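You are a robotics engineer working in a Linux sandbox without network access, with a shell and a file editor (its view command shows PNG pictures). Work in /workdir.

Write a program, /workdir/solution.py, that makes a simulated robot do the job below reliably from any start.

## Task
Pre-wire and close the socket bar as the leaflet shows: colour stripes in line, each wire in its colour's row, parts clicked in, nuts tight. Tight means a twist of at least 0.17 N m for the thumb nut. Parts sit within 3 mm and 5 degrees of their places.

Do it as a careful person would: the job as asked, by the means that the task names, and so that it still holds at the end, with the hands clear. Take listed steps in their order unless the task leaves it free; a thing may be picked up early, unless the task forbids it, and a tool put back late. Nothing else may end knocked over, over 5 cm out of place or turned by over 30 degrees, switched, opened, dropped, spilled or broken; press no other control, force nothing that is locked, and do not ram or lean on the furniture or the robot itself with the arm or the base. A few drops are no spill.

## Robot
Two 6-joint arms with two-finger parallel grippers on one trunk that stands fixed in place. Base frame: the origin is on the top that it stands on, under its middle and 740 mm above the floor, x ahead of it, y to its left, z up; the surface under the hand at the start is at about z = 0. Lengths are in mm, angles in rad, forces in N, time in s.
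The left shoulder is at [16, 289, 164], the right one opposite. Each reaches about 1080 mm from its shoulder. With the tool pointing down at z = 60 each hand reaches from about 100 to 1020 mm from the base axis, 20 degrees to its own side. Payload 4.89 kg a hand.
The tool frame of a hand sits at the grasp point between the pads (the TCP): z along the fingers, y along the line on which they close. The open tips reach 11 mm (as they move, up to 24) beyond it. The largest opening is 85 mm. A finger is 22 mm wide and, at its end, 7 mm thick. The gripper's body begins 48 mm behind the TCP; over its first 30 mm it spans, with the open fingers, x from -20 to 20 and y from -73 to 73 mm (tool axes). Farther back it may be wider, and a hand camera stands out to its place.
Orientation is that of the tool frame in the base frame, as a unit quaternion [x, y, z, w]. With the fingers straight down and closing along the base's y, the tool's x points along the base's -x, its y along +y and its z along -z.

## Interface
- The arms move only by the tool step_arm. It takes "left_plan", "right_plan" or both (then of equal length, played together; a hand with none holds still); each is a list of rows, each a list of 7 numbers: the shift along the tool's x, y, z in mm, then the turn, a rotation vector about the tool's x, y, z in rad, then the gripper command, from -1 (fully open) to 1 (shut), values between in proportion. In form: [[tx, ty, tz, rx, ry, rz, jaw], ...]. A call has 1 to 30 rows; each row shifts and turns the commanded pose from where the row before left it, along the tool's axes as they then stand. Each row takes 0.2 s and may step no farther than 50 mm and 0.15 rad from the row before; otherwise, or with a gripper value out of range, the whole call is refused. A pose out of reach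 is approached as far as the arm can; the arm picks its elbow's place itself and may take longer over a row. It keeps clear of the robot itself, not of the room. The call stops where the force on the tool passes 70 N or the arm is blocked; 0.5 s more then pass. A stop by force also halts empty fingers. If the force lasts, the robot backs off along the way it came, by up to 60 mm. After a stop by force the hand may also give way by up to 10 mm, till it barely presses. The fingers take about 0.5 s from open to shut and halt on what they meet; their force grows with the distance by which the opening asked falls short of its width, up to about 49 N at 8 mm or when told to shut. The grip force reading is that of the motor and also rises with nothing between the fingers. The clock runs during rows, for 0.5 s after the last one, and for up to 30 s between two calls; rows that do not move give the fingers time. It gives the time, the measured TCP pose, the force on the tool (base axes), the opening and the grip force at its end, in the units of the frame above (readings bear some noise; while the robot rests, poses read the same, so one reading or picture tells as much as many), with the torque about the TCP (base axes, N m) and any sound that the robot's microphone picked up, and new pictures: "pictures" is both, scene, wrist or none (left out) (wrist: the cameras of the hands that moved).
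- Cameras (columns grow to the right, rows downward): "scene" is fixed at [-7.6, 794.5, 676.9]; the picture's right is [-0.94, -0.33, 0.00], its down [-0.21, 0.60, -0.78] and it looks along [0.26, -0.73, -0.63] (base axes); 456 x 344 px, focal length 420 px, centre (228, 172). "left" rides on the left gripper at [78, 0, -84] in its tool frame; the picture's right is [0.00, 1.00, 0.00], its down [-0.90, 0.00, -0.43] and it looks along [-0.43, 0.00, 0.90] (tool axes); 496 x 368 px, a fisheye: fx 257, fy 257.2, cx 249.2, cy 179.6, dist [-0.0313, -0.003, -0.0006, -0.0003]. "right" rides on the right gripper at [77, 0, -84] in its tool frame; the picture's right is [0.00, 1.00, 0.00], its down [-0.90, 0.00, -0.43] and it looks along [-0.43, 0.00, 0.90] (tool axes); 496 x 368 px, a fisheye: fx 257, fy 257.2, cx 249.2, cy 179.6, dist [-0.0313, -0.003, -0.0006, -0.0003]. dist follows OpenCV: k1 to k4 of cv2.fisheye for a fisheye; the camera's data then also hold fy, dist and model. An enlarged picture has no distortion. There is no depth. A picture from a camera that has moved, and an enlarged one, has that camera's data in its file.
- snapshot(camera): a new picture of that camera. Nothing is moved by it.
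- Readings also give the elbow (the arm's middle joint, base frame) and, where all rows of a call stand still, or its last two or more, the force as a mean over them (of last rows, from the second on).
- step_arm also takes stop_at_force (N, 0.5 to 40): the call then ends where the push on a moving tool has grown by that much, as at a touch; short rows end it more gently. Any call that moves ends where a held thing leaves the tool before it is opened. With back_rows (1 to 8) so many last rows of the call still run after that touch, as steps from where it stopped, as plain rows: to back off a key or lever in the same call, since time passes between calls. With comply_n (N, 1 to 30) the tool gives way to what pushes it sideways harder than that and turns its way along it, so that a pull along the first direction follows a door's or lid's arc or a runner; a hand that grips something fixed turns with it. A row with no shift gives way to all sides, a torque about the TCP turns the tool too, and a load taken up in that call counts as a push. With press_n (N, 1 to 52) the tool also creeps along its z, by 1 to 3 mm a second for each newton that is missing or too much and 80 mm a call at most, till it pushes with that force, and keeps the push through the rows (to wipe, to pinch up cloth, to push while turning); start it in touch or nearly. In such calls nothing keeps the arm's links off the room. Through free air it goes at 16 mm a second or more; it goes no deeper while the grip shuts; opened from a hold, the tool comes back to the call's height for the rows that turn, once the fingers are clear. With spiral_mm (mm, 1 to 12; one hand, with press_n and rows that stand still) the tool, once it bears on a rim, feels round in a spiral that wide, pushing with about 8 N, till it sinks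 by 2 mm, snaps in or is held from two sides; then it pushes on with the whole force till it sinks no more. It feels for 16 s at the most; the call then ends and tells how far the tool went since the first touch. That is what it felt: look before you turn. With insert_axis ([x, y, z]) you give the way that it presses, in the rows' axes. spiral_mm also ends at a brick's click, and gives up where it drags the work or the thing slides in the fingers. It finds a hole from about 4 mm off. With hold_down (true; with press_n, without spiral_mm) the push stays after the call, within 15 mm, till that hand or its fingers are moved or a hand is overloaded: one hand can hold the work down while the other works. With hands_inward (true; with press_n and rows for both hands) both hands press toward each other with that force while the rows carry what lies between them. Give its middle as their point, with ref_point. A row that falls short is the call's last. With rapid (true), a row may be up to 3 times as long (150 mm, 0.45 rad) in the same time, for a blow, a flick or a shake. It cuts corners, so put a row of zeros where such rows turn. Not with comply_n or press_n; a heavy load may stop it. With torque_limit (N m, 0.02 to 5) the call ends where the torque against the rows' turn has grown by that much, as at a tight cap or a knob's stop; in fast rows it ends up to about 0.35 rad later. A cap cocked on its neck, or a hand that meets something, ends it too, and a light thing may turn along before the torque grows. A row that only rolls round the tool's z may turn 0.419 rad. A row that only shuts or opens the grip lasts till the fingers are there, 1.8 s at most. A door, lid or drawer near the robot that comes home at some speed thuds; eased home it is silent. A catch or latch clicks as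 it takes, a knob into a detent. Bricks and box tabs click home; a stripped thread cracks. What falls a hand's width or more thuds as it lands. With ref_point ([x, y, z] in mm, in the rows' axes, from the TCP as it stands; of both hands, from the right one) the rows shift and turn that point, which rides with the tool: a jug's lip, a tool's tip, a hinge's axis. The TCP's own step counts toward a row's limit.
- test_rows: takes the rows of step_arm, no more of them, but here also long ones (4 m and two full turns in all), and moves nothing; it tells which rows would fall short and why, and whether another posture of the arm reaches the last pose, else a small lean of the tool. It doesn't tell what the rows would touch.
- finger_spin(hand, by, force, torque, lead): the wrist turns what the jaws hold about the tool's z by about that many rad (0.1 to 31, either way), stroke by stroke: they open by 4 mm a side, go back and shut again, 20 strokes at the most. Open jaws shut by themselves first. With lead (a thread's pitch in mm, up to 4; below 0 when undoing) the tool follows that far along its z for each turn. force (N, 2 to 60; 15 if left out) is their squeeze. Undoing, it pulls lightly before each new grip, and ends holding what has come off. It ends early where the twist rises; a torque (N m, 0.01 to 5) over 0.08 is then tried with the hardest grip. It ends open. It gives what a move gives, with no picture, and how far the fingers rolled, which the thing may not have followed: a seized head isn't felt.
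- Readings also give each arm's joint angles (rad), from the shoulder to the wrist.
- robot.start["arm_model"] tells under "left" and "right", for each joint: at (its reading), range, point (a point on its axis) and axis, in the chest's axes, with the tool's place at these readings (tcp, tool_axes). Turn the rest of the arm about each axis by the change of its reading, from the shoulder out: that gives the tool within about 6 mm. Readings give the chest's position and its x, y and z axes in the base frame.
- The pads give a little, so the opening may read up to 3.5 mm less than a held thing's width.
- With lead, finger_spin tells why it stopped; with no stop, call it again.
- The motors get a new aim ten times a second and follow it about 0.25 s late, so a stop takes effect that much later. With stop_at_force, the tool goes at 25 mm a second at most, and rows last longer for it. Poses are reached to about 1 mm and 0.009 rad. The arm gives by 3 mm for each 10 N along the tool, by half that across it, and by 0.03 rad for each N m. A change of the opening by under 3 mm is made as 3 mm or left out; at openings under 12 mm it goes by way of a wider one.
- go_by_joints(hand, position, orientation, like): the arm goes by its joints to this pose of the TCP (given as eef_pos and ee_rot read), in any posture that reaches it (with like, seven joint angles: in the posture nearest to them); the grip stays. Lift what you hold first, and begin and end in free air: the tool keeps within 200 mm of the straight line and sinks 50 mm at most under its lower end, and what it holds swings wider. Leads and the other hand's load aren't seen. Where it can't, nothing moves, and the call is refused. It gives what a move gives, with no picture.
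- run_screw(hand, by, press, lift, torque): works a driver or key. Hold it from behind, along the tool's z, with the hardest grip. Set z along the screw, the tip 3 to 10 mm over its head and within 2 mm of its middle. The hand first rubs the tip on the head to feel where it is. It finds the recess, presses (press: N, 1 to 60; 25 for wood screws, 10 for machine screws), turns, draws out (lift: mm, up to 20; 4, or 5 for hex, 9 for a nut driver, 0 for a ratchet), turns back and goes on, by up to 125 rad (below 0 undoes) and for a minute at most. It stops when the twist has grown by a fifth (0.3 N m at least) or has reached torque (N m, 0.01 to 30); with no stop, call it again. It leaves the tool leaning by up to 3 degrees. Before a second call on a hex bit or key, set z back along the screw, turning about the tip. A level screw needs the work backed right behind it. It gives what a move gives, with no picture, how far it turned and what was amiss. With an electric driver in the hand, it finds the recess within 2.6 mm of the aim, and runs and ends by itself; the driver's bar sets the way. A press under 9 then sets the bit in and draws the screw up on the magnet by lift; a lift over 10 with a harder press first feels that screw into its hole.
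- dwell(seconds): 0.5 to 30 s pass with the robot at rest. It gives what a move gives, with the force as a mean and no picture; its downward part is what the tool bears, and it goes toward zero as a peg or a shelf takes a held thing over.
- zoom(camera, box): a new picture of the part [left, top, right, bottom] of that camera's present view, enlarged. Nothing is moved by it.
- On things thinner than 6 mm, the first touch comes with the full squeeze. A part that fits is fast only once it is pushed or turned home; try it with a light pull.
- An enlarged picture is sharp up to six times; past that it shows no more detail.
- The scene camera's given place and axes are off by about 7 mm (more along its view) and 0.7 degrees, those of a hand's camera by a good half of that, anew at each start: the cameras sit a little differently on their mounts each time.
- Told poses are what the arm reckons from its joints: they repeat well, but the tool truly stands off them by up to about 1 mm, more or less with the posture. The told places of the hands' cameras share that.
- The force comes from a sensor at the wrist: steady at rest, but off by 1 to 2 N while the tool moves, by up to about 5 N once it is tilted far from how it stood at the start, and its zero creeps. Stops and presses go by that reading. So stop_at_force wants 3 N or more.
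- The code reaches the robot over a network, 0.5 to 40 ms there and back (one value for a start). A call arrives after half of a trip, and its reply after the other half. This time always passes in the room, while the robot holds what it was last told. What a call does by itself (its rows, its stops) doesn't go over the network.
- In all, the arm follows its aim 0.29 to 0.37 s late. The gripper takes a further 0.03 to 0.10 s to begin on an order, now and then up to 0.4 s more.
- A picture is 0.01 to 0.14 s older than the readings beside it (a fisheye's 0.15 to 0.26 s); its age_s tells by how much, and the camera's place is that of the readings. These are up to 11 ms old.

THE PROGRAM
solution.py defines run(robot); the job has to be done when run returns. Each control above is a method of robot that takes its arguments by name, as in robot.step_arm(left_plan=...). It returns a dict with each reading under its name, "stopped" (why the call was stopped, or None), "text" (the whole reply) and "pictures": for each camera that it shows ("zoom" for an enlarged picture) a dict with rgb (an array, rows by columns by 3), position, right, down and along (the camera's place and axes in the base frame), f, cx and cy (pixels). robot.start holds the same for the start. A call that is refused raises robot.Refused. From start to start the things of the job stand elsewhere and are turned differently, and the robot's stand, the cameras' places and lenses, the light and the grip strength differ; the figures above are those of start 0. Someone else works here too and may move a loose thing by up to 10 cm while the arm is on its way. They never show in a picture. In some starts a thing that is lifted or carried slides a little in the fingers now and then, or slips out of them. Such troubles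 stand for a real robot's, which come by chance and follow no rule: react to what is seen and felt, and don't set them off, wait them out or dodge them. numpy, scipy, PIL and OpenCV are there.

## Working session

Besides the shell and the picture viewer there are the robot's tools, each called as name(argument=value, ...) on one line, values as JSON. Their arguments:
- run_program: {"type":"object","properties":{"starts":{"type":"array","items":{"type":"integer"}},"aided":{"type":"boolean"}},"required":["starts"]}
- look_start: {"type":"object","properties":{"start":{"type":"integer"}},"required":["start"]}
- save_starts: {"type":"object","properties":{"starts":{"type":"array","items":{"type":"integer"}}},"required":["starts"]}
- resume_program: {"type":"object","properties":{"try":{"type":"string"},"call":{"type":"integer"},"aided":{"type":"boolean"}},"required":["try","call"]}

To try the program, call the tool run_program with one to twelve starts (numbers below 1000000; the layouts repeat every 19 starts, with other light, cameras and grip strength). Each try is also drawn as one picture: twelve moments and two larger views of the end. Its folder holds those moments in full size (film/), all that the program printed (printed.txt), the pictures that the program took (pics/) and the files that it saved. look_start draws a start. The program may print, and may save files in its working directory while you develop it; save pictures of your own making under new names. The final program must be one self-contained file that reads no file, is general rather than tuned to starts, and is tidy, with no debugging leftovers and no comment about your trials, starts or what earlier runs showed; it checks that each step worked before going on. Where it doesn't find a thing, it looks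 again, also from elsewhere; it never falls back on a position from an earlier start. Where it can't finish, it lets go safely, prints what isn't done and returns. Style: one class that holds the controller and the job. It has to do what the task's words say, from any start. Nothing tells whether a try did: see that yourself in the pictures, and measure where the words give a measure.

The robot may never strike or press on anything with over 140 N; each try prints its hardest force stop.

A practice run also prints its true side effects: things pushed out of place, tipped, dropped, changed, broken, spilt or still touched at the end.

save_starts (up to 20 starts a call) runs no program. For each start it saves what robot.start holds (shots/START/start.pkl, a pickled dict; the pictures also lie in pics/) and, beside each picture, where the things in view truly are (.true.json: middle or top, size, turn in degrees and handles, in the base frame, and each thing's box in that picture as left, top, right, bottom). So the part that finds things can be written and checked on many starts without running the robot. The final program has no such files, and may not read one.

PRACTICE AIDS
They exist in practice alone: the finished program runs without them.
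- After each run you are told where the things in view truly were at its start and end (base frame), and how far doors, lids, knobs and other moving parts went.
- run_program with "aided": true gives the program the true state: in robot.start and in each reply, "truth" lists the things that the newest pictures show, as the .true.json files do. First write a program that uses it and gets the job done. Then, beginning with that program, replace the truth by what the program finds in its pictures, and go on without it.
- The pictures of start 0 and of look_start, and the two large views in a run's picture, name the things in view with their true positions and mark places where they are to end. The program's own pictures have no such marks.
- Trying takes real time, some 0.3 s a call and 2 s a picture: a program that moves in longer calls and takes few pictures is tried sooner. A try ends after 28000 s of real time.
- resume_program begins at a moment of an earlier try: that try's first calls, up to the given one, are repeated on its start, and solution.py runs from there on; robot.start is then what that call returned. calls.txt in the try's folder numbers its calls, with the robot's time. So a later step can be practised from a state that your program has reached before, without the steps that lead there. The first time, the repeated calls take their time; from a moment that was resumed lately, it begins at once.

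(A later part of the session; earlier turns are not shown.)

```bash
cd /workdir && cat src/c_ctrl.py src/d_look.py
```

```text
# ---------------------------------------------------------------- the controller

class Failed(Exception):
    """The job can't be finished."""


class Retry(Exception):
    """A step went wrong in a way that a fresh look may mend."""


class SocketBarJob:
    """One hand works at a time. Loose parts are kept in the base frame, fitted ones in the bar's
    frame and the held one in the tool's."""

    def __init__(self, robot):
        self.robot = robot
        self.state = robot.start
        self.aim = {hand: self.tool(hand) for hand in HANDS}
        self.opening = {hand: self.state[f"{hand}_opening"] for hand in HANDS}
        self.lens = {hand: dict(robot.start["pictures"][hand]) for hand in HANDS}
        self.picture_size = {h: np.array(self.lens[h].pop("rgb").shape[1::-1]) for h in HANDS}
        self.told_mount = {h: inv(self.tool(h)) @ camera_pose(self.lens[h]) for h in HANDS}
        self.mount = dict(self.told_mount)
        self.base = {h: np.array(robot.start["arm_model"][h]["point"][0][:2]) for h in HANDS}
        self.hand = self.bar = self.held = self.grip = None
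        self.loose, self.fitted = [], []
        self.clicked = self.popped = False

    # ------------------------------------------------------------ motion

    def tool(self, hand=None):
        hand = hand or self.hand
        turn = Rotation.from_quat(self.state[f"{hand}_ee_rot"]).as_rotvec()
        return pose(self.state[f"{hand}_eef_pos"], turn)

    def width(self):
        return self.state[f"{self.hand}_opening"]

    def rows(self, path, step, turn):
        """Rows that lead the commanded pose straight through the poses of path."""
        jaw = float(np.clip(1 - self.opening[self.hand] / 42.5, -1, 1))
        rows, here = [], self.aim[self.hand]
        for goal in path:
            way, spin = goal[:3, 3] - here[:3, 3], rotvec_of(inv(here) @ goal)
            count = int(max(norm(way) / step, norm(spin) / turn)) + 1
            for i in range(count):
                axes = (here @ pose(rotvec=spin * i / count))[:3, :3]
                rows.append([*(way @ axes / count).tolist(), *(spin / count).tolist(), jaw])
            here = goal
        return rows

    def move(self, *path, opening=None, step=45.0, turn=0.14, rest=0, **options):
        """Runs through path and returns why the arm was stopped, or None."""
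        hand = self.hand
        if opening is not None:
            self.opening[hand] = opening
        path = path or (self.aim[hand],)
        rows = self.rows([*path] + [path[-1]] * rest, step, turn)
        for first in range(0, len(rows), 30):
            self.state = self.robot.step_arm(**{f"{hand}_plan": rows[first:first + 30]}, **options)
            stopped, text = self.state["stopped"], self.state["text"]
            self.clicked |= "heard" in text and ("snap" in text or "click" in text)
            self.popped |= "heard" in text and "pop" in text
            if stopped:
                break
        self.aim[hand] = self.reckon_aim(path[-1], "press_n" in options, rest)
        if self.held and ("left the tool" in str(stopped) or self.width() < self.grip.width / 2):
            name, self.held = self.held.kind.name, None
            raise Retry(f"the {name} slipped out of the fingers")
        return stopped

    def reckon_aim(self, goal, pressed, rested):
        """The commanded pose after a move. After a rest in free air it is drawn toward the measured
        one, so that the next move makes up for the arm's error at the tip of the tool or its load."""
        tool, text = self.tool(), self.state["text"]
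        if "now the measured one" in text or "out of reach" in text:
            return tool
        if pressed or self.state["stopped"]:
            give = self.state[f"{self.hand}_ft_force"][2] / STIFFNESS
            return shift(*(tool - goal)[:2, 3], (tool - goal)[2, 3] - give) @ goal
        tip = self.held.pose[:3, 3] if self.held else (0, 0, 20)
        return shift(*(0.7 * bool(rested) * (transform(tool, tip) - transform(goal, tip)))) @ goal

    def bearing(self, hand, position):
        """Direction in which the arm points with its tool at a position."""
        x, y = position[:2] - self.base[hand]
        return np.arctan2(y, x) - SIDE[hand] * np.arcsin(min(1, WRIST_OFFSET / np.hypot(x, y)))

    def twist(self, hand, tool):
        return abs(wrap(heading_of(tool) - self.bearing(hand, tool[:3, 3])))

    def spare_reach(self, hand, tool):
        """By how much a tool pose lies within the arm's range and clear of the other arm, roughly."""
        wrist, heel = transform(tool, [(0, 0, -260), (0, 0, -140)]) - (*self.base[hand], 0)
        rim = transform(tool, [(0, 0, -140), (100, 0, -100), (-50, 0, -100), (0, 73, -60), (0, -73, -60),
                               (0, 50, 0), (0, -50, 0)])
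        apart = norm(rim[:, :2] - self.base[OTHER[hand]], axis=1)
        return min(925 - (wrist[2] - 250) ** 2 / 950 - norm(wrist[:2]), norm(heel[:2]) - 235,
                   150 * (2.95 - self.twist(hand, tool)), apart.min() - 92, apart[0] - 45 - 0.4 * heel[2])

    def solids(self, but=None):
        if self.bar is None:
            return [(shift(z=PLATE_TOP), TABLE)]
        mounted = FIXTURES + [(part.pose, part.kind.extent) for part in self.fitted]
        return ([(self.bar @ frame, each) for frame, each in mounted] +
                [(part.pose, part.kind.extent) for part in self.loose if part is not but])

    def clearance(self, obstacles, tool):
        """The least gap that the gripper and its load would have at a tool pose."""
        gap = obstacles.gap(tool, gripper_boxes(max(self.opening[self.hand], self.width())))
        if self.held:
            gap = min(gap, obstacles.gap(tool @ self.held.pose, self.held.kind.extent[None]))
        return gap

    def route(self, start, goal, height):
        """Poses from start to goal by way of a height, round the arms' bases and within the wrist's turn."""
        def outside(place):
            for hand, least, most in ((OTHER[self.hand], 190, 2000), (self.hand, 245, 860)):
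                out = place - self.base[hand]
                place = self.base[hand] + unit(out) * np.clip(norm(out), least, most)
            return place

        ends = []
        for end in (start, goal):
            place = outside(end[:2, 3])
            bearing, yaw = self.bearing(self.hand, place), heading_of(end)
            lean = rotvec_of(inv(pointing_down((0, 0, 0), yaw)) @ end)
            ends.append(np.r_[place, max(height, end[2, 3]), bearing + wrap(yaw - bearing), lean])
        return [pointing_down((*outside(values[:2]), values[2]), values[3]) @ pose(rotvec=values[4:])
                for values in np.linspace(*ends, 7)] + [goal]

    def travel(self, goal, opening=None):
        """Goes to goal by the lowest route that is well clear of everything."""
        obstacles = Obstacles(self.solids())
        if opening is not None:
            self.opening[self.hand] = opening
        for height in range(140, 360, 25):
            path = self.route(self.aim[self.hand], goal, height)
            if min(self.clearance(obstacles, tool) for tool in path[:-1]) > 12:
                break
        if self.move(*path, rest=2):
            raise Retry("the arm was stopped on its way")

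    def swing(self, bearing):
        """Folds the arm and turns it about its base."""
        hand = self.hand
        here = self.bearing(hand, self.aim[hand][:3, 3])
        folded = pointing_down((220, WRIST_OFFSET * SIDE[hand], 350))
        path = [upright((*self.base[hand], 0), b) @ folded for b in np.linspace(here, bearing, 6)]
        self.move(*self.route(self.aim[hand], path[0], 350), *path[1:], opening=85)

    def take_over(self, hand):
        """Tucks the other arm away behind the bench and brings this one out."""
        if self.hand != hand:
            self.hand = OTHER[hand]
            self.swing(1.5 * SIDE[self.hand])
            self.hand = hand
            self.swing(-0.1 * SIDE[hand])

    # ------------------------------------------------------------ pictures

    def zoom(self, point, radius):
        """An enlarged view of a ball around a point."""
        hand = self.hand
        lens = {**self.lens[hand], "pose": self.tool() @ self.mount[hand]}
        size = self.picture_size[hand]
        half = np.clip(radius / pixel_size(lens, point), 20, 170)
        middle = np.clip(project(lens, point), half, size - half)
        frame = [int(round(v)) for v in (*(middle - half), *(middle + half))]
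        picture = self.robot.zoom(camera=hand, box=frame)["pictures"]["zoom"]
        tool = camera_pose(picture) @ inv(self.told_mount[hand])
        fingers = gripper_boxes(self.width())[:9] + box(0.5, 0.5, 0.5)
        return {**picture, "hand": hand, "point": point, "tool": tool, "pose": tool @ self.mount[hand],
                "solids": [(tool, fingers)]}

    def face(self, point, span, yaw=None, pitch=0.1, above=0.2):
        """Sets the camera on a point span away, as nearly with that yaw and pitch as the arm can.

        The point then lies so far above the picture's middle, clear of the fingers.
        """
        yaw = self.bearing(self.hand, point) if yaw is None else yaw
        obstacles = Obstacles(self.solids())

        def viewpoint(turn, tip):
            tool = pointing_down((0, 0, 0), yaw + turn, pitch + tip)
            return shift(*(point - transform(tool @ self.mount[self.hand], (0, -above * span, span)))) @ tool

        def cost(option):
            tool = viewpoint(*option)
            return (abs(option[0]) + 2 * abs(option[1]) + max(0, 10 - self.spare_reach(self.hand, tool)) +
                    max(0, 15 - self.clearance(obstacles, tool)))

        self.travel(viewpoint(*min(product(np.arange(-12, 13) * 0.25, np.arange(-6, 5) * 0.1), key=cost)))

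    # ------------------------------------------------------------ finding things

    def find_bar(self):
        for y in (100, -100, 300, -300):
            point = np.array([300, y, PLATE_TOP])
            self.face(point, 400)
            self.bar = find_plate(self.zoom(point, 220), point, 280)
            if self.bar is not None:
                return
        raise Failed("the frame was not found")

    def calibrate(self):
        """Finds the camera's true place on the hand, and the bar's, from views of the patches."""
        hand, sightings = self.hand, []
        middle = self.bar @ shift(PATCH_X)
        point, yaw = middle[:3, 3], yaw_of(middle)
        twist = self.bearing(hand, point) - yaw
        for turn, pitch, span, aside in sorted(CALIBRATION_VIEWS, key=lambda v: wrap(v[0] - twist)):
            target = transform(middle @ upright((0, 0, 0), turn), (0, aside, 0))
            self.face(target, span, yaw + turn, pitch, above=0)
            view = self.zoom(point, 45)
            for guess in find_stripes(view, middle, 45, 0.5):
                plate, share = fit([view], PATCHES, guess @ shift(-PATCH_X), LEVEL)
                if share > 0.8:
                    sightings.append((view, find_edges(view, PATCHES.outline, plate, 0.5)))
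        if len(sightings) < 5:
            raise Failed(f"the {hand} camera could not be calibrated")

        def unpack(values):
            return (self.told_mount[hand] @ pose(values[:3], values[3:6]),
                    middle @ upright(values[6:9], values[9]) @ shift(-PATCH_X))

        def misses(values):
            mount, bar = unpack(values)
            return np.concatenate([150 * values[3:6]] + [
                edges[2] * edge_errors({**view, "pose": view["tool"] @ mount}, PATCHES.outline, bar, edges)
                for view, edges in sightings])

        values = least_squares(misses, np.zeros(10), x_scale="jac").x
        result = least_squares(misses, values, loss="soft_l1", f_scale=0.5, x_scale="jac")
        self.mount[hand], self.bar = unpack(result.x)
        self.say('cal', hand, len(sightings), result.x[:6] * [1,1,1,57,57,57], np.std(result.fun), self.bar)

    def note(self, sightings):
        """Adds what wide views, each with its aim and radius, show to the known loose parts."""
        for finder, (view, point, radius) in product((find_cover, find_modules, find_black_parts), sightings):
            for part in finder(view, shift(*point[:2], self.bar[2, 3] + MAT_TOP), 1.25 * radius):
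                ray = part.pose[:3, 3] - view["pose"][:3, 3]
                drop = min(0, floor_at(self.bar, part.middle)[2] - self.bar[2, 3] - MAT_TOP)
                part.pose = shift(*(ray * drop / ray[2])) @ part.pose
                known = [(frame, each[None]) for frame, each in self.solids()[4:]]
                room = min(least_gap(each, transform(inv(frame), [part.middle])) for frame, each in known)
                apart = min(norm(part.middle[:2] - base) for base in (*self.base.values(), (0, 0)))
                if room > 8 and apart > 115 and in_sight(view, part.middle[None], known).all():
                    self.loose.append(part)
                    self.say('noted', part.kind.name, part.pose, part.share)

    def survey_rack(self):
        """Finds the wires in the rack anew."""
        point, views = transform(self.bar, (*RACK.mean(0)[:2], 15)), []
        for turn in (-2.4, 2.4):
            self.face(point, 300, yaw_of(self.bar) + turn, pitch=-0.35, above=0.1)
            views.append(self.zoom(point, 115))
        self.loose = [part for part in self.loose if not part.kind.shape.colour]
        self.loose += find_standing_wires(views, self.bar)
        for part in self.loose: part.kind.shape.colour and self.say('wire', part.kind.name, inv(self.bar) @ part.pose, part.share)

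    def survey(self):
        """Finds all loose parts anew."""
        sightings, self.loose = [], []
        for x in (400, 250, 80, -90, -260):
            point = transform(self.bar, (x, -45, 0))
            self.face(point, 410, pitch=0.2)
            sightings.append((self.zoom(point, 200), point, 200))
        if not any(part.kind is TAILS["blue"] for part in self.fitted):
            self.survey_rack()
        self.note(sightings)

    def look_around(self, point):
        """Finds the loose parts around a point anew, but for the wires."""
        point = floor_at(self.bar, point)
        self.face(point, 350, pitch=0.2)
        self.loose = [part for part in self.loose if part.kind.shape.colour or norm(part.middle - point) > 110]
        self.note([(self.zoom(point, 180), point, 180)])

    def close_up(self, kind, frame, spare=0.0):
        centre, radius = kind.focus
        return self.zoom(transform(frame, centre), radius + spare)

    def locate(self, part, views, guesses=()):
        """Refines the pose of a loose part; if it isn't there, looks where it went."""
        found = Part(part.kind, *best_fit(lambda guess: refine(views, part.kind, guess),
                                          [part.pose, *guesses, *beside(part.pose, 4)[1:]]))
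        self.say('locate', part.kind.name, found.pose, found.share, 'd', distance(found.pose, part.pose))
        if found.share < 0.65:
            self.loose.remove(part)
            if part.kind.shape.colour:
                self.survey_rack()
            else:
                self.look_around(part.middle)
            raise Retry(f"the {part.kind.name} is not where it was")
        part.pose = found.pose

    def inspect(self, part, heading=None):
        """Looks at a loose part closely, from beside the heading with which it is to be gripped."""
        kind, point = part.kind, transform(part.pose, part.kind.focus[0])
        yaw = self.bearing(self.hand, point)
        if heading is not None:
            yaw = heading - 1.3 * np.sign(wrap(heading - yaw))
        self.face(point, 215, yaw, pitch=0.0, above=0.1)
        view = self.close_up(kind, part.pose, 5)
        place = floor_at(self.bar, part.middle)
        self.locate(part, [view], [kind.resting(place, turn, rest) for rest in kind.rests[1:]
                                   for turn in np.arange(12) * np.pi / 6])
        return view

    def sight_bar(self, kind, seat):
        """Measures the bar anew around a part's seat, from the arm's present posture."""
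        shown = [part for part in self.fitted if part.kind is COVER]
        outlines = [] if shown else [STUDS.outline, (PLATE if kind in (SWITCH, SOCKET) else PATCHES).outline]
        shown = shown or [part for part in self.fitted if part.kind in (SWITCH, SOCKET)]
        outline = np.vstack(outlines + [moved(part.kind.shape.outline, part.pose) for part in shown])
        spot = shift(*seat[:2, 3], shown[0].pose[2, 3] if shown else 0)
        body = np.array([part.kind.extent + part.pose[:3, 3] - (0, 0, 1.5 * (part in shown))
                         for part in self.fitted] + [FRAME - (0, 0, 1)])
        shape = Shape(outline[norm(outline[:, :2] - spot[:2, 3], axis=1) < kind.surround], body)
        view = self.zoom(transform(self.bar, spot[:3, 3]), kind.surround)
        if self.held:
            view["solids"].append((view["tool"] @ self.held.pose, self.held.kind.extent[None] + box(1, 1, 1)))
        bar, share = best_fit(lambda guess: fit([view], shape, guess, (3, 3, 0.1, 0, 0, 0.003), (2.5, 1.2, 0.6), spot),
                              beside(self.bar, 3.5))
        self.say('bar', inv(self.bar @ spot) @ bar @ spot, share)
        if share > 0.5:
            self.bar = bar
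        if kind is NUT:
            bar, share = fit([view], STUDS, self.bar, (1, 1, 0, 0, 0, 0), (1.2, 0.8, 0.5))
            self.say('stud', inv(self.bar @ spot) @ bar @ spot, share)
            self.bar = bar

    def sight_held(self):
        """Measures how the held part sits between the fingers."""
        kind, tool = self.held.kind, self.tool()
        view = self.close_up(kind, tool @ self.held.pose)
        pivot = inv(self.held.pose) @ shift(z=15)
        found, share = fit([view], kind.shape, view["tool"] @ self.held.pose,
                           (0.5, 0.5, 0.5, 0.005, 0.005, 0.01), (1.2, 0.8, 0.6), pivot)
        self.say('held', inv(view["tool"] @ self.held.pose @ pivot) @ found @ pivot, share)
        if share > 0.6:
            self.held.pose = inv(view["tool"]) @ found
```

```bash
cd /workdir && cat src/e_plan.py src/f_job.py; cat mk dev/dbg.py dev/ed.py
```

```text
    # ------------------------------------------------------------ planning

    def free_spot(self, but=None):
        """The point of the mat, in the bar's frame, that has the most room around it."""
        solids = [(inv(frame) @ self.bar, each[None]) for frame, each in self.solids(but)[2:]]

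        def merit(point):
            room = min(least_gap(each, transform(frame, [point])) for frame, each in solids)
            return room - 0.05 * abs(transform(self.bar, point)[1])

        return max(product(range(-320, 340, 20), range(-140, 40, 20), [MAT_TOP]), key=merit)

    def grip_costs(self, kind, place, obstacles):
        """How awkward each pair of hand and grip is that can hold a part at a pose."""
        costs = {}
        for index, grip in enumerate(kind.grips):
            tool = place @ grip.tool
            lean = np.pi - tilt_of(tool)
            if lean > 0.95:
                continue
            gap = obstacles.gap(tool, gripper_boxes(grip.width + FINGER_ROOM, grip.width))
            for hand in HANDS if gap > 0.3 else ():
                spare = min(self.spare_reach(hand, shift(z=z) @ tool) for z in (0, PICK_HOVER))
                if spare > -15:
                    costs[hand, index] = (grip.cost / 2 + 5 * lean + 0.5 * max(0, 4 - gap) + 0.1 * max(0, 8 - gap) +
                                          0.1 * max(0, 15 - spare) + 0.1 * self.twist(hand, tool) +
                                          0.7 * (hand != self.hand))
        return costs

    def within_reach(self, *tools):
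        path, here = [], self.aim[self.hand]
        for tool in tools:
            above = shift(z=PICK_HOVER) @ tool
            path += self.route(here, above, 140)[::2] + [above, tool]
            here = above
        plan = {f"{self.hand}_plan": self.rows(path, 400, 1.5)[:30]}
        return "fall short" not in self.robot.test_rows(**plan)["text"]

    def plan(self, part, seat):
        """The grip and the goal, in the bar's frame, of a part's next move, and whether that is the
        last one. Where no grip suits both ends, the part goes by way of the mat. Brings the hand out.
        """
        kind, obstacles = part.kind, Obstacles(self.solids(part))
        here = self.grip_costs(kind, part.pose, obstacles)
        seats = [seat @ upright((0, 0, 0), 2 * np.pi * i / kind.turns) for i in range(kind.turns)]
        goals = [(goal, self.grip_costs(kind, self.bar @ goal, obstacles)) for goal in seats]
        stages = []
        for stops in range(3):
            moves = [(here[key] + cost, key, goal) for goal, costs in goals for key, cost in costs.items()
                     if key in here]
            for cost, (hand, index), goal in sorted(moves, key=lambda move: move[0])[:25]:
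                grip = kind.grips[index]
                self.take_over(hand)
                if self.within_reach(part.pose @ grip.tool, self.bar @ goal @ grip.tool):
                    self.say('plan', kind.name, hand, 'stops', stops, 'cost', cost, 'w', grip.width, 'lean', np.pi - tilt_of(part.pose @ grip.tool), np.pi - tilt_of(goal @ grip.tool), grip.tool[:3, 3], goal)
                    return grip, goal, stops == 0
            if kind.shape.colour:
                break
            if not stages:
                spot = self.free_spot(part)
                places = [kind.resting(spot, yaw, rest) for rest in kind.rests for yaw in np.arange(8) * np.pi / 4]
                stages = [(place, self.grip_costs(kind, self.bar @ place, obstacles)) for place in places]
            onward = [min((costs[key] + cost for _, after in goals for key, cost in after.items() if key in costs),
                          default=None) for _, costs in stages]
            goals = [(place, {key: cost + rest for key, cost in costs.items()})
                     for (place, costs), rest in zip(stages, onward) if rest is not None]
        return None

    # ------------------------------------------------------------ handling

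    def pick(self, part, grip, side_view):
        kind = part.kind
        self.travel(shift(z=PICK_HOVER) @ part.pose @ grip.tool, opening=grip.width + FINGER_ROOM)
        self.locate(part, [self.close_up(kind, part.pose, 3), side_view])
        tool = part.pose @ grip.tool
        self.move(shift(z=30) @ tool, rest=1)
        if self.move(tool, step=5, rest=1, stop_at_force=10):
            raise Retry(f"a finger met something beside the {kind.name}")
        slip = inv(self.tool()) @ tool
        self.move(opening=0)
        if abs(self.width() - grip.width) > 2.5:
            raise Retry(f"the {kind.name} is not between the fingers")
        self.loose.remove(part)
        in_hand = pose(slip[:3, 3] * (1, 0, 1), rotvec_of(slip) * (0, 1, 0)) @ inv(grip.tool)
        self.held, self.grip = Part(kind, in_hand), grip
        out = part.pose[:3, 2] if kind.shape.colour else np.array([0, 0, 1])
        self.move(shift(*(15 * out)) @ self.aim[self.hand], step=8)

    def release(self):
        """Takes the load off, lets go and draws back; returns the pose at which the part was left."""
        self.move(self.tool())
        part = Part(self.held.kind, self.tool() @ self.held.pose)
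        self.held = None
        self.move(opening=max(13, self.grip.width + 8))
        self.move(shift(z=PICK_HOVER) @ self.aim[self.hand], step=20, rest=1)
        return part

    def set_down(self, place):
        self.travel(shift(z=30) @ self.bar @ place @ inv(self.held.pose))
        self.sight_held()
        goal = self.bar @ place @ inv(self.held.pose)
        self.move(shift(z=6) @ goal, step=10)
        self.move(shift(z=-10) @ goal, step=1, stop_at_force=3)
        self.loose.append(self.release())

    def line_up(self, seat):
        """Brings the held part over its seat, sights both, and returns the tool's pose at the seat."""
        kind = self.held.kind
        aside = shift(y=-80 if kind is COVER else 0)
        self.travel(shift(z=kind.hover) @ self.bar @ aside @ seat @ inv(self.held.pose))
        self.sight_bar(kind, seat)
        self.sight_held()
        return self.bar @ seat @ inv(self.held.pose)

    def lower(self, seat):
        """Feeds the held part in as far as it goes lightly; returns the aim that has it seated."""
        kind = self.held.kind
        for _ in range(4):
            goal = self.line_up(seat)
            self.move(shift(z=kind.hover) @ goal, shift(z=kind.entry) @ goal, step=12, rest=1)
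            self.say('entry', (self.tool() @ self.held.pose - goal @ self.held.pose)[:2, 3])
            self.tell('bush','tail','cover','frame')
            self.move(shift(z=-1) @ goal, step=1.5 + kind.entry / 30, stop_at_force=11)
            self.say('lowered', (self.tool() - goal)[2, 3], 'off', (self.tool() @ self.held.pose - goal @ self.held.pose)[:2, 3])
            self.tell('bush','tail','cover','frame')
            if (self.tool() - goal)[2, 3] > kind.home:
                self.move(rest=1, press_n=9, spiral_mm=3, insert_axis=(-goal[2, :3]).tolist())
                self.say('spiral', (self.tool() - goal)[:3, 3])
            if (self.tool() - goal)[2, 3] < kind.home:
                return shift(*(self.aim[self.hand] - goal)[:2, 3]) @ goal
            self.move(shift(z=kind.hover) @ goal, step=15)
        raise Failed(f"the {kind.name} does not go in")

    def push(self, goal, forces):
        """Pushes down past goal, harder each time, till something clicks."""
        for force in forces:
            if not self.clicked:
                self.move(shift(z=-force / STIFFNESS) @ goal, step=2)

    def press_home(self, kind, seat):
        """Presses a part that stands in its seat home with the finger tips."""
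        opening = 9 if kind is BUSH else 0
        top = transform(self.bar @ seat, (0, 0, kind.extent[1, 2] + tip_reach(opening)))
        tool = pointing_down(top, heading_of(self.tool()))
        self.move(shift(z=35) @ tool, opening=opening, rest=3)
        self.move(shift(z=5) @ tool, step=8)
        self.push(tool, (25, 40, 55))
        self.move(shift(z=40) @ tool, step=15, rest=1)

    def tighten(self, seat, height):
        """Spins down the nut whose top stands so high over its seat."""
        nut = shift(z=height) @ self.bar @ seat
        tool = pointing_down(transform(nut, (0, 0, tip_reach(25) - 8.5)), self.bearing(self.hand, nut[:3, 3]))
        self.travel(shift(z=30) @ tool, opening=36)
        self.move(tool, step=8, rest=1)
        for _ in range(6):
            self.state = self.robot.finger_spin(hand=self.hand, by=31, force=15, torque=NUT_TORQUE, lead=1.0)
            self.aim[self.hand] = self.tool()
            if "torque" in str(self.state["stopped"]):
                self.move(shift(z=PICK_HOVER) @ self.tool(), step=15, rest=1)
                return
        raise Failed("a thumb nut does not get tight")

    def insert(self, seat):
        kind = self.held.kind
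        self.clicked = False
        goal = self.lower(seat)
        if kind.clicks:
            self.push(goal, (20, 30, 42))
        height = (inv(self.bar @ seat) @ self.release().pose)[2, 3]
        self.say('released', height, 'clicked', self.clicked)
        if kind.clicks and not self.clicked:
            self.press_home(kind, seat)
            if not self.clicked:
                raise Failed(f"the {kind.name} does not click in")
        if kind is NUT:
            self.tighten(seat, height)
        found = Part(kind, *refine([self.close_up(kind, self.bar @ seat)], kind, self.bar @ seat, 2.0))
        self.say('check', inv(self.bar @ seat) @ found.pose, found.share)

    # ------------------------------------------------------------ the job

    def choose(self, kind):
        """The loose part of a kind that lies farthest from the bar; looks again if none is known."""
        for hand in (self.hand, OTHER[self.hand], None):
            parts = [part for part in self.loose if part.kind is kind]
            if parts:
                return max(parts, key=lambda part: distance(part.pose, self.bar))
            if hand:
                self.take_over(hand)
                self.survey()
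        raise Failed(f"no {kind.name} is in sight")

    def install(self, kind, seat):
        for _ in range(10):
            try:
                part = self.choose(kind)
                move = self.plan(part, seat)
                view = self.inspect(part, move and heading_of(part.pose @ move[0].tool))
                move = self.plan(part, seat)
                if move is None:
                    raise Failed(f"the {kind.name} can't be gripped where it lies")
                grip, goal, last = move
                if view["hand"] != self.hand:
                    continue
                self.pick(part, grip, view)
                if last:
                    self.insert(goal)
                    self.fitted.append(Part(kind, seat))
                    return
                self.set_down(goal)
            except Retry as reason:
                print(f"Trying again: {reason}.")
                self.say('RETRY', reason)
                self.back_off()
        raise Failed(f"the {kind.name} was not fitted in ten attempts")

    def back_off(self):
        """Frees the hand and lifts it."""
        if self.held:
            self.move(shift(z=60) @ self.tool(), step=15)
            self.set_down(self.held.kind.resting(self.free_spot(), 0, (0, 0, 0)))
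        else:
            self.move(opening=min(85, max(self.width(), self.opening[self.hand] - FINGER_ROOM) + FINGER_ROOM))
            self.move(shift(z=60) @ self.tool(), step=20)

    def prepare(self):
        self.hand = "left"
        self.swing(0.1)
        self.hand = None
        self.take_over("left")
        self.find_bar()
        self.calibrate()
        self.take_over("right")
        self.calibrate()
        self.survey()

    def run(self):
        try:
            if self.bar is None:
                self.prepare()
            for kind, seat in STEPS[len(self.fitted):]:
                self.save()
                self.say('=====', len(self.fitted), kind.name)
                self.install(kind, seat)
            self.save()
            print("The socket bar is assembled.")
        except (Failed, Retry, self.robot.Refused) as reason:
            print(f"Stopped: {reason}. Not fitted:", ", ".join(kind.name for kind, _ in STEPS[len(self.fitted):]))
            self.say('STOPPED', reason)
            self.back_off()
        self.swing(-0.1 * SIDE[self.hand])
#!/bin/bash
# mk full [LIMIT] | mk res RUN CALL [LIMIT] | mk tN
cd /workdir
case $1 in
 full) mkr="Dbg(Spy(robot))"; lim=${2:-99};;
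 res) mkr="Dbg.restore(robot,'$2',$3)"; lim=${4:-99};;
 *) cat src/[a-y]_*.py dev/dbg.py dev/$1.py > solution.py; python3 -c "import ast;ast.parse(open('solution.py').read())"; exit;;
esac
cat src/[a-y]_*.py dev/dbg.py > solution.py
cat >> solution.py <<EOR
def run(robot):
  j=$mkr; del STEPS[$lim:]
  try: j.run()
  except Exception: j.say(traceback.format_exc()); print(traceback.format_exc()[-600:])
EOR
python3 -c "import ast;ast.parse(open('solution.py').read())" && echo built


import pickle, time, sys, traceback
np.set_printoptions(precision=2,suppress=True,linewidth=170)
def desc(T): return f"{T[:3,3]} r{np.degrees(rotvec_of(upright((0,0,0),-yaw_of(T))@T))[:2]} yaw {np.degrees(yaw_of(T)):.2f}"
class Spy:
    """logs every call to log.txt"""
    def __init__(s,robot):
        s._r=robot; s.start=robot.start; s.Refused=robot.Refused; s.n=0; s.log=open('log.txt','w',buffering=1)
    def __getattr__(s,name):
        f=getattr(s._r,name)
        def call(**k):
            r=f(**k); s.n+=1
            if 'truth' in r: s.truth=r['truth']
            if name=='test_rows':
                if 'fall short' in r['text']: print(f'#{s.n} test',r['text'][:200].replace('\n',' '),file=s.log)
                return r
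            if name in('zoom','snapshot'):
                if 'truth' in r: s.truth=r['truth']
                return r
            hs=[h for h in HANDS if h+'_plan' in k or k.get('hand')==h] or HANDS
            known=('time','chest','head','left_','right_','left joints','right joints','stopped','pictures')
            extra=[l for l in r['text'].split('\n') if not l.startswith(known)]
            opts={a:b for a,b in k.items() if not a.endswith('_plan') and a!='hand'}
            for h in hs:
                q=Rotation.from_quat(r[h+'_ee_rot']).as_matrix()
                print(f"#{s.n} {r['time']:.0f}s {name[:4]} {h[0]} {r[h+'_eef_pos']} y{np.degrees(np.arctan2(-q[0,1],q[1,1])):.1f} t{np.degrees(np.arccos(min(1,-q[2,2]))):.1f} F{r[h+'_ft_force']} o{r[h+'_opening']} g{r[h+'_grip_force']}",opts or '',r['stopped'] or '',*extra,file=s.log)
            return r
        return call
class Dbg(SocketBarJob):
    def say(s,*a): print('  ',*[desc(x) if isinstance(x,np.ndarray) and x.shape==(4,4) else round(float(x),2) if isinstance(x,float) else x for x in a],file=s.robot.log)
    def tell(s,*names):
        T=s.robot.__dict__.get('truth')
        if T:
            T=T['things'] if isinstance(T,dict) else T
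            for t in T:
                if any(n in t['name'] for n in names): s.say('TRUE',t['name'],t['centre'],t['yaw'],t['tilt'])
            s.say('BELIEF bar',s.bar,*(['held',transform(s.tool()@s.held.pose,s.held.kind.extent.mean(0))] if s.held else []))
    def zoom(s,*a,**k):
        v=super().zoom(*a,**k)
        d=dict(v); d['rgb']=cv2.imencode('.png',v['rgb'])[1]; d['hand']=s.hand; d['mount']=s.mount[s.hand]; d['bar']=s.bar; d['point']=a[0]; d['width']=s.width(); d['truth']=s.robot.__dict__.get('truth')
        pickle.dump(d,open(f'v{s.robot.n:04d}.pkl','wb')); s.say('view',s.robot.n); return v
    def save(s):
        d={k:v for k,v in s.__dict__.items() if k not in('robot','state','loose','fitted','held','grip')}
        d['loose']=[(p.kind.name,p.pose) for p in s.loose]; d['fitted']=[(p.kind.name,p.pose) for p in s.fitted]
        with open('states.pkl','ab') as f: pickle.dump((s.robot.n,d),f)
        s.say('SAVED at call',s.robot.n)
    @classmethod
    def restore(cls,robot,run,n):
        import glob
        a=str(run).split('.')
        s=cls.__new__(cls); f=open(glob.glob(f'/workdir/runs/{int(a[0]):03d}_start'+(a[1] if len(a)>1 else '*')+'/states.pkl')[0],'rb')
        while True:
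            try: m,d=pickle.load(f)
            except EOFError: break
            if m>n: break
            s.__dict__.update(d); at=m
        assert at==n,(at,n)
        K={k.name:k for k,_ in STEPS}
        s.loose=[Part(K[k],T) for k,T in s.loose]; s.fitted=[Part(K[k],T) for k,T in s.fitted]; s.held=s.grip=None
        s.state=robot.start; s.robot=Spy(robot); s.robot.n=n; return s
def sub(p,a,b):
    p=p if '/' in p else 'src/'+p+'.py'; s=open(p).read()
    assert s.count(a)==1,(p,s.count(a),a[:60])
    open(p,'w').write(s.replace(a,b))
def between(p,a,b,new):
    """replace from a up to (not including) b"""
    p=p if '/' in p else 'src/'+p+'.py'; s=open(p).read()
    assert s.count(a)==1,(p,s.count(a),a[:60])
    i=s.index(a); j=s.index(b,i+1) if b else len(s)
    open(p,'w').write(s[:i]+new+s[j:])
```

```bash
cd /workdir; cat dev/job.py dev/z.py dev/y.py; ls runs | tail -50
```

```text
"""offline access to the job class"""
import sys,glob; sys.path.insert(0,'dev')
from sv import *
exec(''.join(open(f).read() for f in sorted(glob.glob('src/[c-y]_*.py'))))
class Off(SocketBarJob):
    def __init__(s,bar,quiet=True):
        s.bar=bar; s.loose=[]; s.fitted=[]; s.held=None; s.hand='right'; s.quiet=quiet
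        s.base={'left':np.array([60.,420]),'right':np.array([60.,-420])}
    def say(s,*a):
        if not s.quiet: print(*[desc(x) if isinstance(x,np.ndarray) and x.shape==(4,4) else x for x in a])
    def save(s): pass
def survey_views(r):
    """(wide views, rack views) of the first survey"""
    ns=nums(r); V=[L(r,n) for n in ns[15:24]]
    V=[v for v in V if v['hand']=='right']; out=[];rack=[]
    for v in V:
        p=transform(inv(v['bar']),v['point'])
        if abs(p[2]-15)<.5 and len(rack)<2: rack.append(v)
        elif abs(p[2])<.5 and abs(p[1])>5 and not rack: out.append(v)
    return out,rack
import sys,re; sys.path.insert(0,'dev')
from sv import *
def views_of(r,step):
    t=open(rd(r)+'/log.txt').read(); a=t.index(f'===== {step} '); b=t.find('=====',a+6)
    return [int(x) for x in re.findall(r'view (\d+)',t[a:b if b>0 else None])]
if __name__=='__main__':
  ims=[]
  for r in ('35.15','35.11'):
    ns=[views_of(r,14)[-1],views_of(r,15)[-1],views_of(r,16)[-1],views_of(r,17)[-3],views_of(r,17)[-1]]
    for n in ns:
        v=L(r,n); ims.append(lab(draw(v,np.vstack([line((84,y,15),(84,y,80),gap=4) for y in (0,15,-15)]),v['bar'],s=1),f'{r}/{n}'))
  sheet(ims,cols=5,scale=.62)
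import sys,time; sys.path.insert(0,'dev')
from job import *
for k in (LINKS['red'],TAILS['red']):
    rest=k.resting((0,0,0),0,k.rests[0])
    for g in k.grips:
        if g.shallow:
            T=rest@g.tool; pts=transform(T,corners(gripper_boxes(g.width+11,g.width)))
            if np.pi-tilt_of(T)<1.2: print(k.name,'lean',round(np.degrees(np.pi-tilt_of(T))),round(np.degrees(np.pi-tilt_of(g.tool))),'low',pts[:16,2].min().round(2),pts[:,2].min().round(2),'seat low',transform(g.tool,corners(gripper_boxes(g.width+11,g.width)))[:,2].min().round(1))
ims=[]
for r,ns,c in (('35.15',(418,421,428,431),(503,-343,12)),('35.18',(558,565,572),(503,-278,12))):
    V=[L(r,n) for n in ns]; t=time.time()
    T,cost=search_pose(misfit_of(V,NUT,[]),NUT,np.array(c,float)); t=time.time()-t
    F,share=settle_pose(V,NUT,T); print(r,desc(T),cost,desc(F),share,t)
    for v in V[:3]:
        im=draw(v,NUT.shape.visible(v,F),F,s=1); m=shade_mask(v,'black').astype(np.uint8); im[cv2.morphologyEx(m,cv2.MORPH_GRADIENT,np.ones((2,2),np.uint8))>0]=(0,255,0); ims.append(im)
sheet(ims,cols=6,scale=.5)
013_start0
014_start0
015_start0
016_start0
017_start0
018_start0
019_start0
020_start0
021_start0
022_start0
023_start0
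024_start9
025_start20
025_start21
025_start24
025_start25
025_start30
025_start31
025_start32
025_start34
025_start35
026_start0
027_start0
028_start0
029_start0
030_start0
031_start0
032_start0
033_start1
033_start2
033_start3
033_start4
033_start5
033_start6
034_start5
035_start10
035_start11
035_start12
035_start13
035_start14
035_start15
035_start16
035_start17
035_start18
035_start7
035_start8
035_start9
036_start15
037_start7
038_start7
```

View /workdir/start0/pics/000_scene.png

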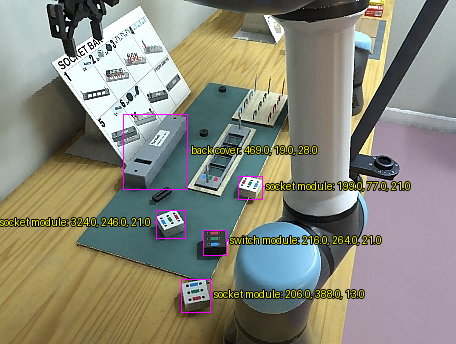

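```bash
cd /workdir && grep -h "out of reach" runs/035*/log.txt | head -3 | cut -c1-420; echo; grep -h "left the tool\|slid" runs/03[35]*/log.txt | head -8 | cut -c1-330; echo; for r in 033_start1 035_start10 035_start16; do echo $r; grep -h "held\|RETRY" runs/$r/log.txt | grep -v BELIEF | cut -c1-110 | head -24; done; echo; grep -h RETRY runs/03[345]*/log.txt | sort | uniq -c
```

```text
#120 257s step r [441.8, 341.7, 262.0] y90.2 t0.3 F[0.4, 0.2, 0.0] o84.8 g0.1   right hand out of reach, approached as far as the arm can: row 4 (row 4: joint 3 at its end (1 is at the shoulder); short by 11.0 mm and 0.0 rad)
#121 258s step r [443.1, 342.0, 261.8] y89.7 t0.1 F[-0.3, 0.7, 0.7] o84.8 g0.1   right hand out of reach, approached as far as the arm can: row 1 (row 1: joint 3 at its end (1 is at the shoulder); short by 25.0 mm and 0.087 rad)
#599 1048s step l [505.5, -271.5, 329.9] y-63.2 t0.8 F[-0.9, 0.3, -0.9] o85.3 g0.1   left hand out of reach, approached as far as the arm can: row 4 (row 4: joint 3 at its end (1 is at the shoulder); short by 20.0 mm and 0.0 rad)

#84 177s step r [206.3, 115.1, 140.4] y118.7 t0.7 F[0.5, -0.5, 0.5] o0.0 g28.2  stopped in row 8 (right hand): the held thing left the tool; the commanded pose is now the measured one heard: thud
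#62 146s step r [222.6, 219.9, 140.3] y154.3 t0.3 F[-0.2, 0.7, 0.6] o0.0 g32.3  stopped in row 5 (right hand): the held thing left the tool; the commanded pose is now the measured one
#61 146s step r [215.8, 266.3, 60.7] y156.0 t0.2 F[0.0, 0.3, -1.2] o22.1 g3.6  stopped in row 2 (right hand): the held thing left the tool; the commanded pose is now the measured one

033_start1
   held [-0.21 -0.11 -0.51] r[ 0.   -0.06] yaw -0.01 0.97
#84 177s step r [206.3, 115.1, 140.4] y118.7 t0.7 F[0.5, -0.5, 0.5] o0.0 g28.2  stopped in row 8 (right hand):
   RETRY the socket module slipped out of the fingers
   held [ 0.16 -0.04  0.27] r[0.03 0.02] yaw -0.07 1.0
#102 209s step r [299.0, -104.9, 52.4] y90.4 t1.2 F[0.7, 1.6, 0.9] o44.9 g38.2 {'press_n': 9, 'spiral_mm': 3, 
   held [-0.   -0.01 -0.3 ] r[ 0.05 -0.02] yaw -0.13 1.0
035_start10
#62 146s step r [222.6, 219.9, 140.3] y154.3 t0.3 F[-0.2, 0.7, 0.6] o0.0 g32.3  stopped in row 5 (right hand):
   RETRY the switch module slipped out of the fingers
035_start16
#61 146s step r [215.8, 266.3, 60.7] y156.0 t0.2 F[0.0, 0.3, -1.2] o22.1 g3.6  stopped in row 2 (right hand): 
   RETRY the switch module slipped out of the fingers
   held [ 0.74 -0.1   0.62] r[-0.01 -0.02] yaw 0.09 0.93
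   held [ 0.34 -0.13  0.68] r[-0.04  0.04] yaw 0.21 0.99
   held [ 0.37 -0.14  0.75] r[-0.04  0.05] yaw 0.16 0.99
   held [ 0.01 -0.11  0.06] r[0.01 0.05] yaw 0.01 0.99
   held [0.13 0.21 0.04] r[0.03 0.01] yaw 0.05 0.84
   held [0.15 0.14 0.04] r[ 0.04 -0.  ] yaw 0.05 0.85
   held [0.13 0.09 0.04] r[0.03 0.  ] yaw 0.02 0.93
   RETRY the green link slipped out of the fingers
   held [0.17 0.14 0.18] r[-0.03  0.01] yaw 0.04 0.82
#250 449s step l [299.6, -29.0, 66.0] y0.1 t0.3 F[0.4, -1.1, 0.6] o27.6 g49.7 {'press_n': 9, 'spiral_mm': 3, '

     10    RETRY a finger met something beside the green link
      5    RETRY the blue link is not where it was
      1    RETRY the cable bush is not where it was
      1    RETRY the green link slipped out of the fingers
      6    RETRY the red link is not where it was
      1    RETRY the socket module is not where it was
      1    RETRY the socket module slipped out of the fingers
      2    RETRY the switch module slipped out of the fingers
      8    RETRY the thumb nut is not where it was
```

```bash
cd /workdir && python3 - <<'EOP'
import glob,re,numpy as np
for f in sorted(glob.glob('runs/03[35]_*/log.txt')):
    step=''
    for l in open(f):
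        if '=====' in l: step=l.strip()[6:]
        m=re.match(r'\s+held \[(.*?)\] r\[(.*?)\] yaw (\S+) (\S+)',l)
        if m:
            p=np.array(m[1].split(),float); r=np.array(m[2].split(),float); sh=float(m[4])
            if np.abs(p).max()>1.0 or sh<.7: print(f[5:17],step,p,r,m[3],sh)
EOP
grep -h -A12 "green link slipped" runs/035_start16/log.txt | cut -c1-200 | head -5; grep -h -B8 "green link slipped" runs/035_start16/log.txt | cut -c1-240
```

```text
033_start4/l 0 switch module [ 0.14 -0.13  0.08] [-0.   -0.01] 0.00 0.66
035_start11/ 16 back cover [-0.46  0.22  0.3 ] [ 0.02 -0.09] 0.04 0.69
035_start12/ 1 socket module [-0.2   0.24 -0.13] [0.   0.02] 0.03 0.42
035_start12/ 1 socket module [0.46 0.16 0.39] [ 0.   -0.02] 0.04 0.47
035_start12/ 1 socket module [0.46 0.2  0.37] [ 0.   -0.02] 0.08 0.51
035_start12/ 1 socket module [0.47 0.07 0.39] [ 0.   -0.02] 0.00 0.49
035_start12/ 1 socket module [-0.08  0.22 -0.04] [0. 0.] 0.04 0.46
035_start14/ 0 switch module [ 0.09 -0.26  0.09] [-0.  0.] -0.06 0.53
035_start14/ 2 socket module [ 0.19 -0.1   0.16] [ 0.01 -0.01] -0.08 0.51
035_start14/ 3 socket module [-0.24 -0.11 -0.19] [0.   0.01] -0.07 0.49
035_start14/ 14 red tail [ 0.06 -0.4   0.02] [0.1  0.01] 0.05 0.46
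035_start14/ 15 blue tail [ 0.11 -0.43  0.02] [0.03 0.02] -0.06 0.67
035_start14/ 17 cable bush [-0.34 -0.41 -0.1 ] [0.01 0.02] 0.08 0.52
035_start15/ 18 thumb nut [ 0.03 -0.02  0.01] [0.   0.01] -0.02 0.57
035_start18/ 9 red link [-0.38  0.23 -0.26] [-0.02  0.  ] 0.05 0.66
035_start18/ 14 red tail [0.86 0.11 0.45] [-0.04  0.22] -0.01 0.66
035_start18/ 15 blue tail [ 0.66 -0.15  0.28] [0.11 0.15] -0.02 0.66
035_start8/l 3 socket module [0.18 0.04 0.2 ] [-0.01  0.  ] 0.05 0.45
035_start8/l 3 socket module [ 0.14 -0.12  0.17] [-0.01  0.01] 0.03 0.4
035_start8/l 3 socket module [-0.1  -0.07 -0.01] [-0.01  0.  ] 0.03 0.32
035_start8/l 3 socket module [ 0.15 -0.07  0.19] [0.01 0.  ] -0.05 0.38
035_start8/l 3 socket module [-0.   -0.06  0.06] [-0.  0.] -0.00 0.38
   RETRY the green link slipped out of the fingers
#233 422s step l [299.3, -28.0, 99.0] y-0.1 t0.2 F[0.6, -1.0, 0.0] o14.8 g0.1  
#234 423s step l [299.4, -27.8, 158.5] y-0.1 t0.3 F[-0.1, -0.3, -0.8] o14.8 g0.1  
   plan green link left stops 0 cost 2.15 w 27.3 lean 0.0 0.0 [-0.    0.   39.81] [0.  0.  4.9] r[0. 0.] yaw 0.00
#236 429s step l [285.2, -236.3, 147.3] y-74.8 t0.5 F[0.3, -0.3, -0.3] o14.8 g0.0  
#226 413s step l [277.7, -285.4, 103.8] y0.4 t3.1 F[-0.5, -0.5, -0.2] o38.9 g0.0  
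   view 227
   locate green link [ 280.29 -285.87    8.92] r[-3.88  0.04] yaw 90.58 0.86 d 1.05
#228 414s step l [277.8, -286.1, 78.6] y0.5 t3.7 F[0.1, -1.1, 0.0] o38.9 g0.0  
#229 416s step l [277.8, -286.2, 48.3] y0.5 t3.7 F[-0.4, -0.8, 0.5] o38.9 g0.0 {'stop_at_force': 10} 
#230 417s step l [277.8, -286.2, 48.4] y0.5 t3.8 F[0.0, -0.5, 0.8] o27.6 g50.1  
#231 418s step l [276.9, -286.4, 63.5] y0.5 t3.7 F[0.3, -0.8, -0.9] o27.6 g50.3  
#232 421s step l [299.4, -27.9, 100.2] y-0.1 t0.2 F[0.3, -1.3, 0.0] o3.6 g45.2  
   RETRY the green link slipped out of the fingers
```

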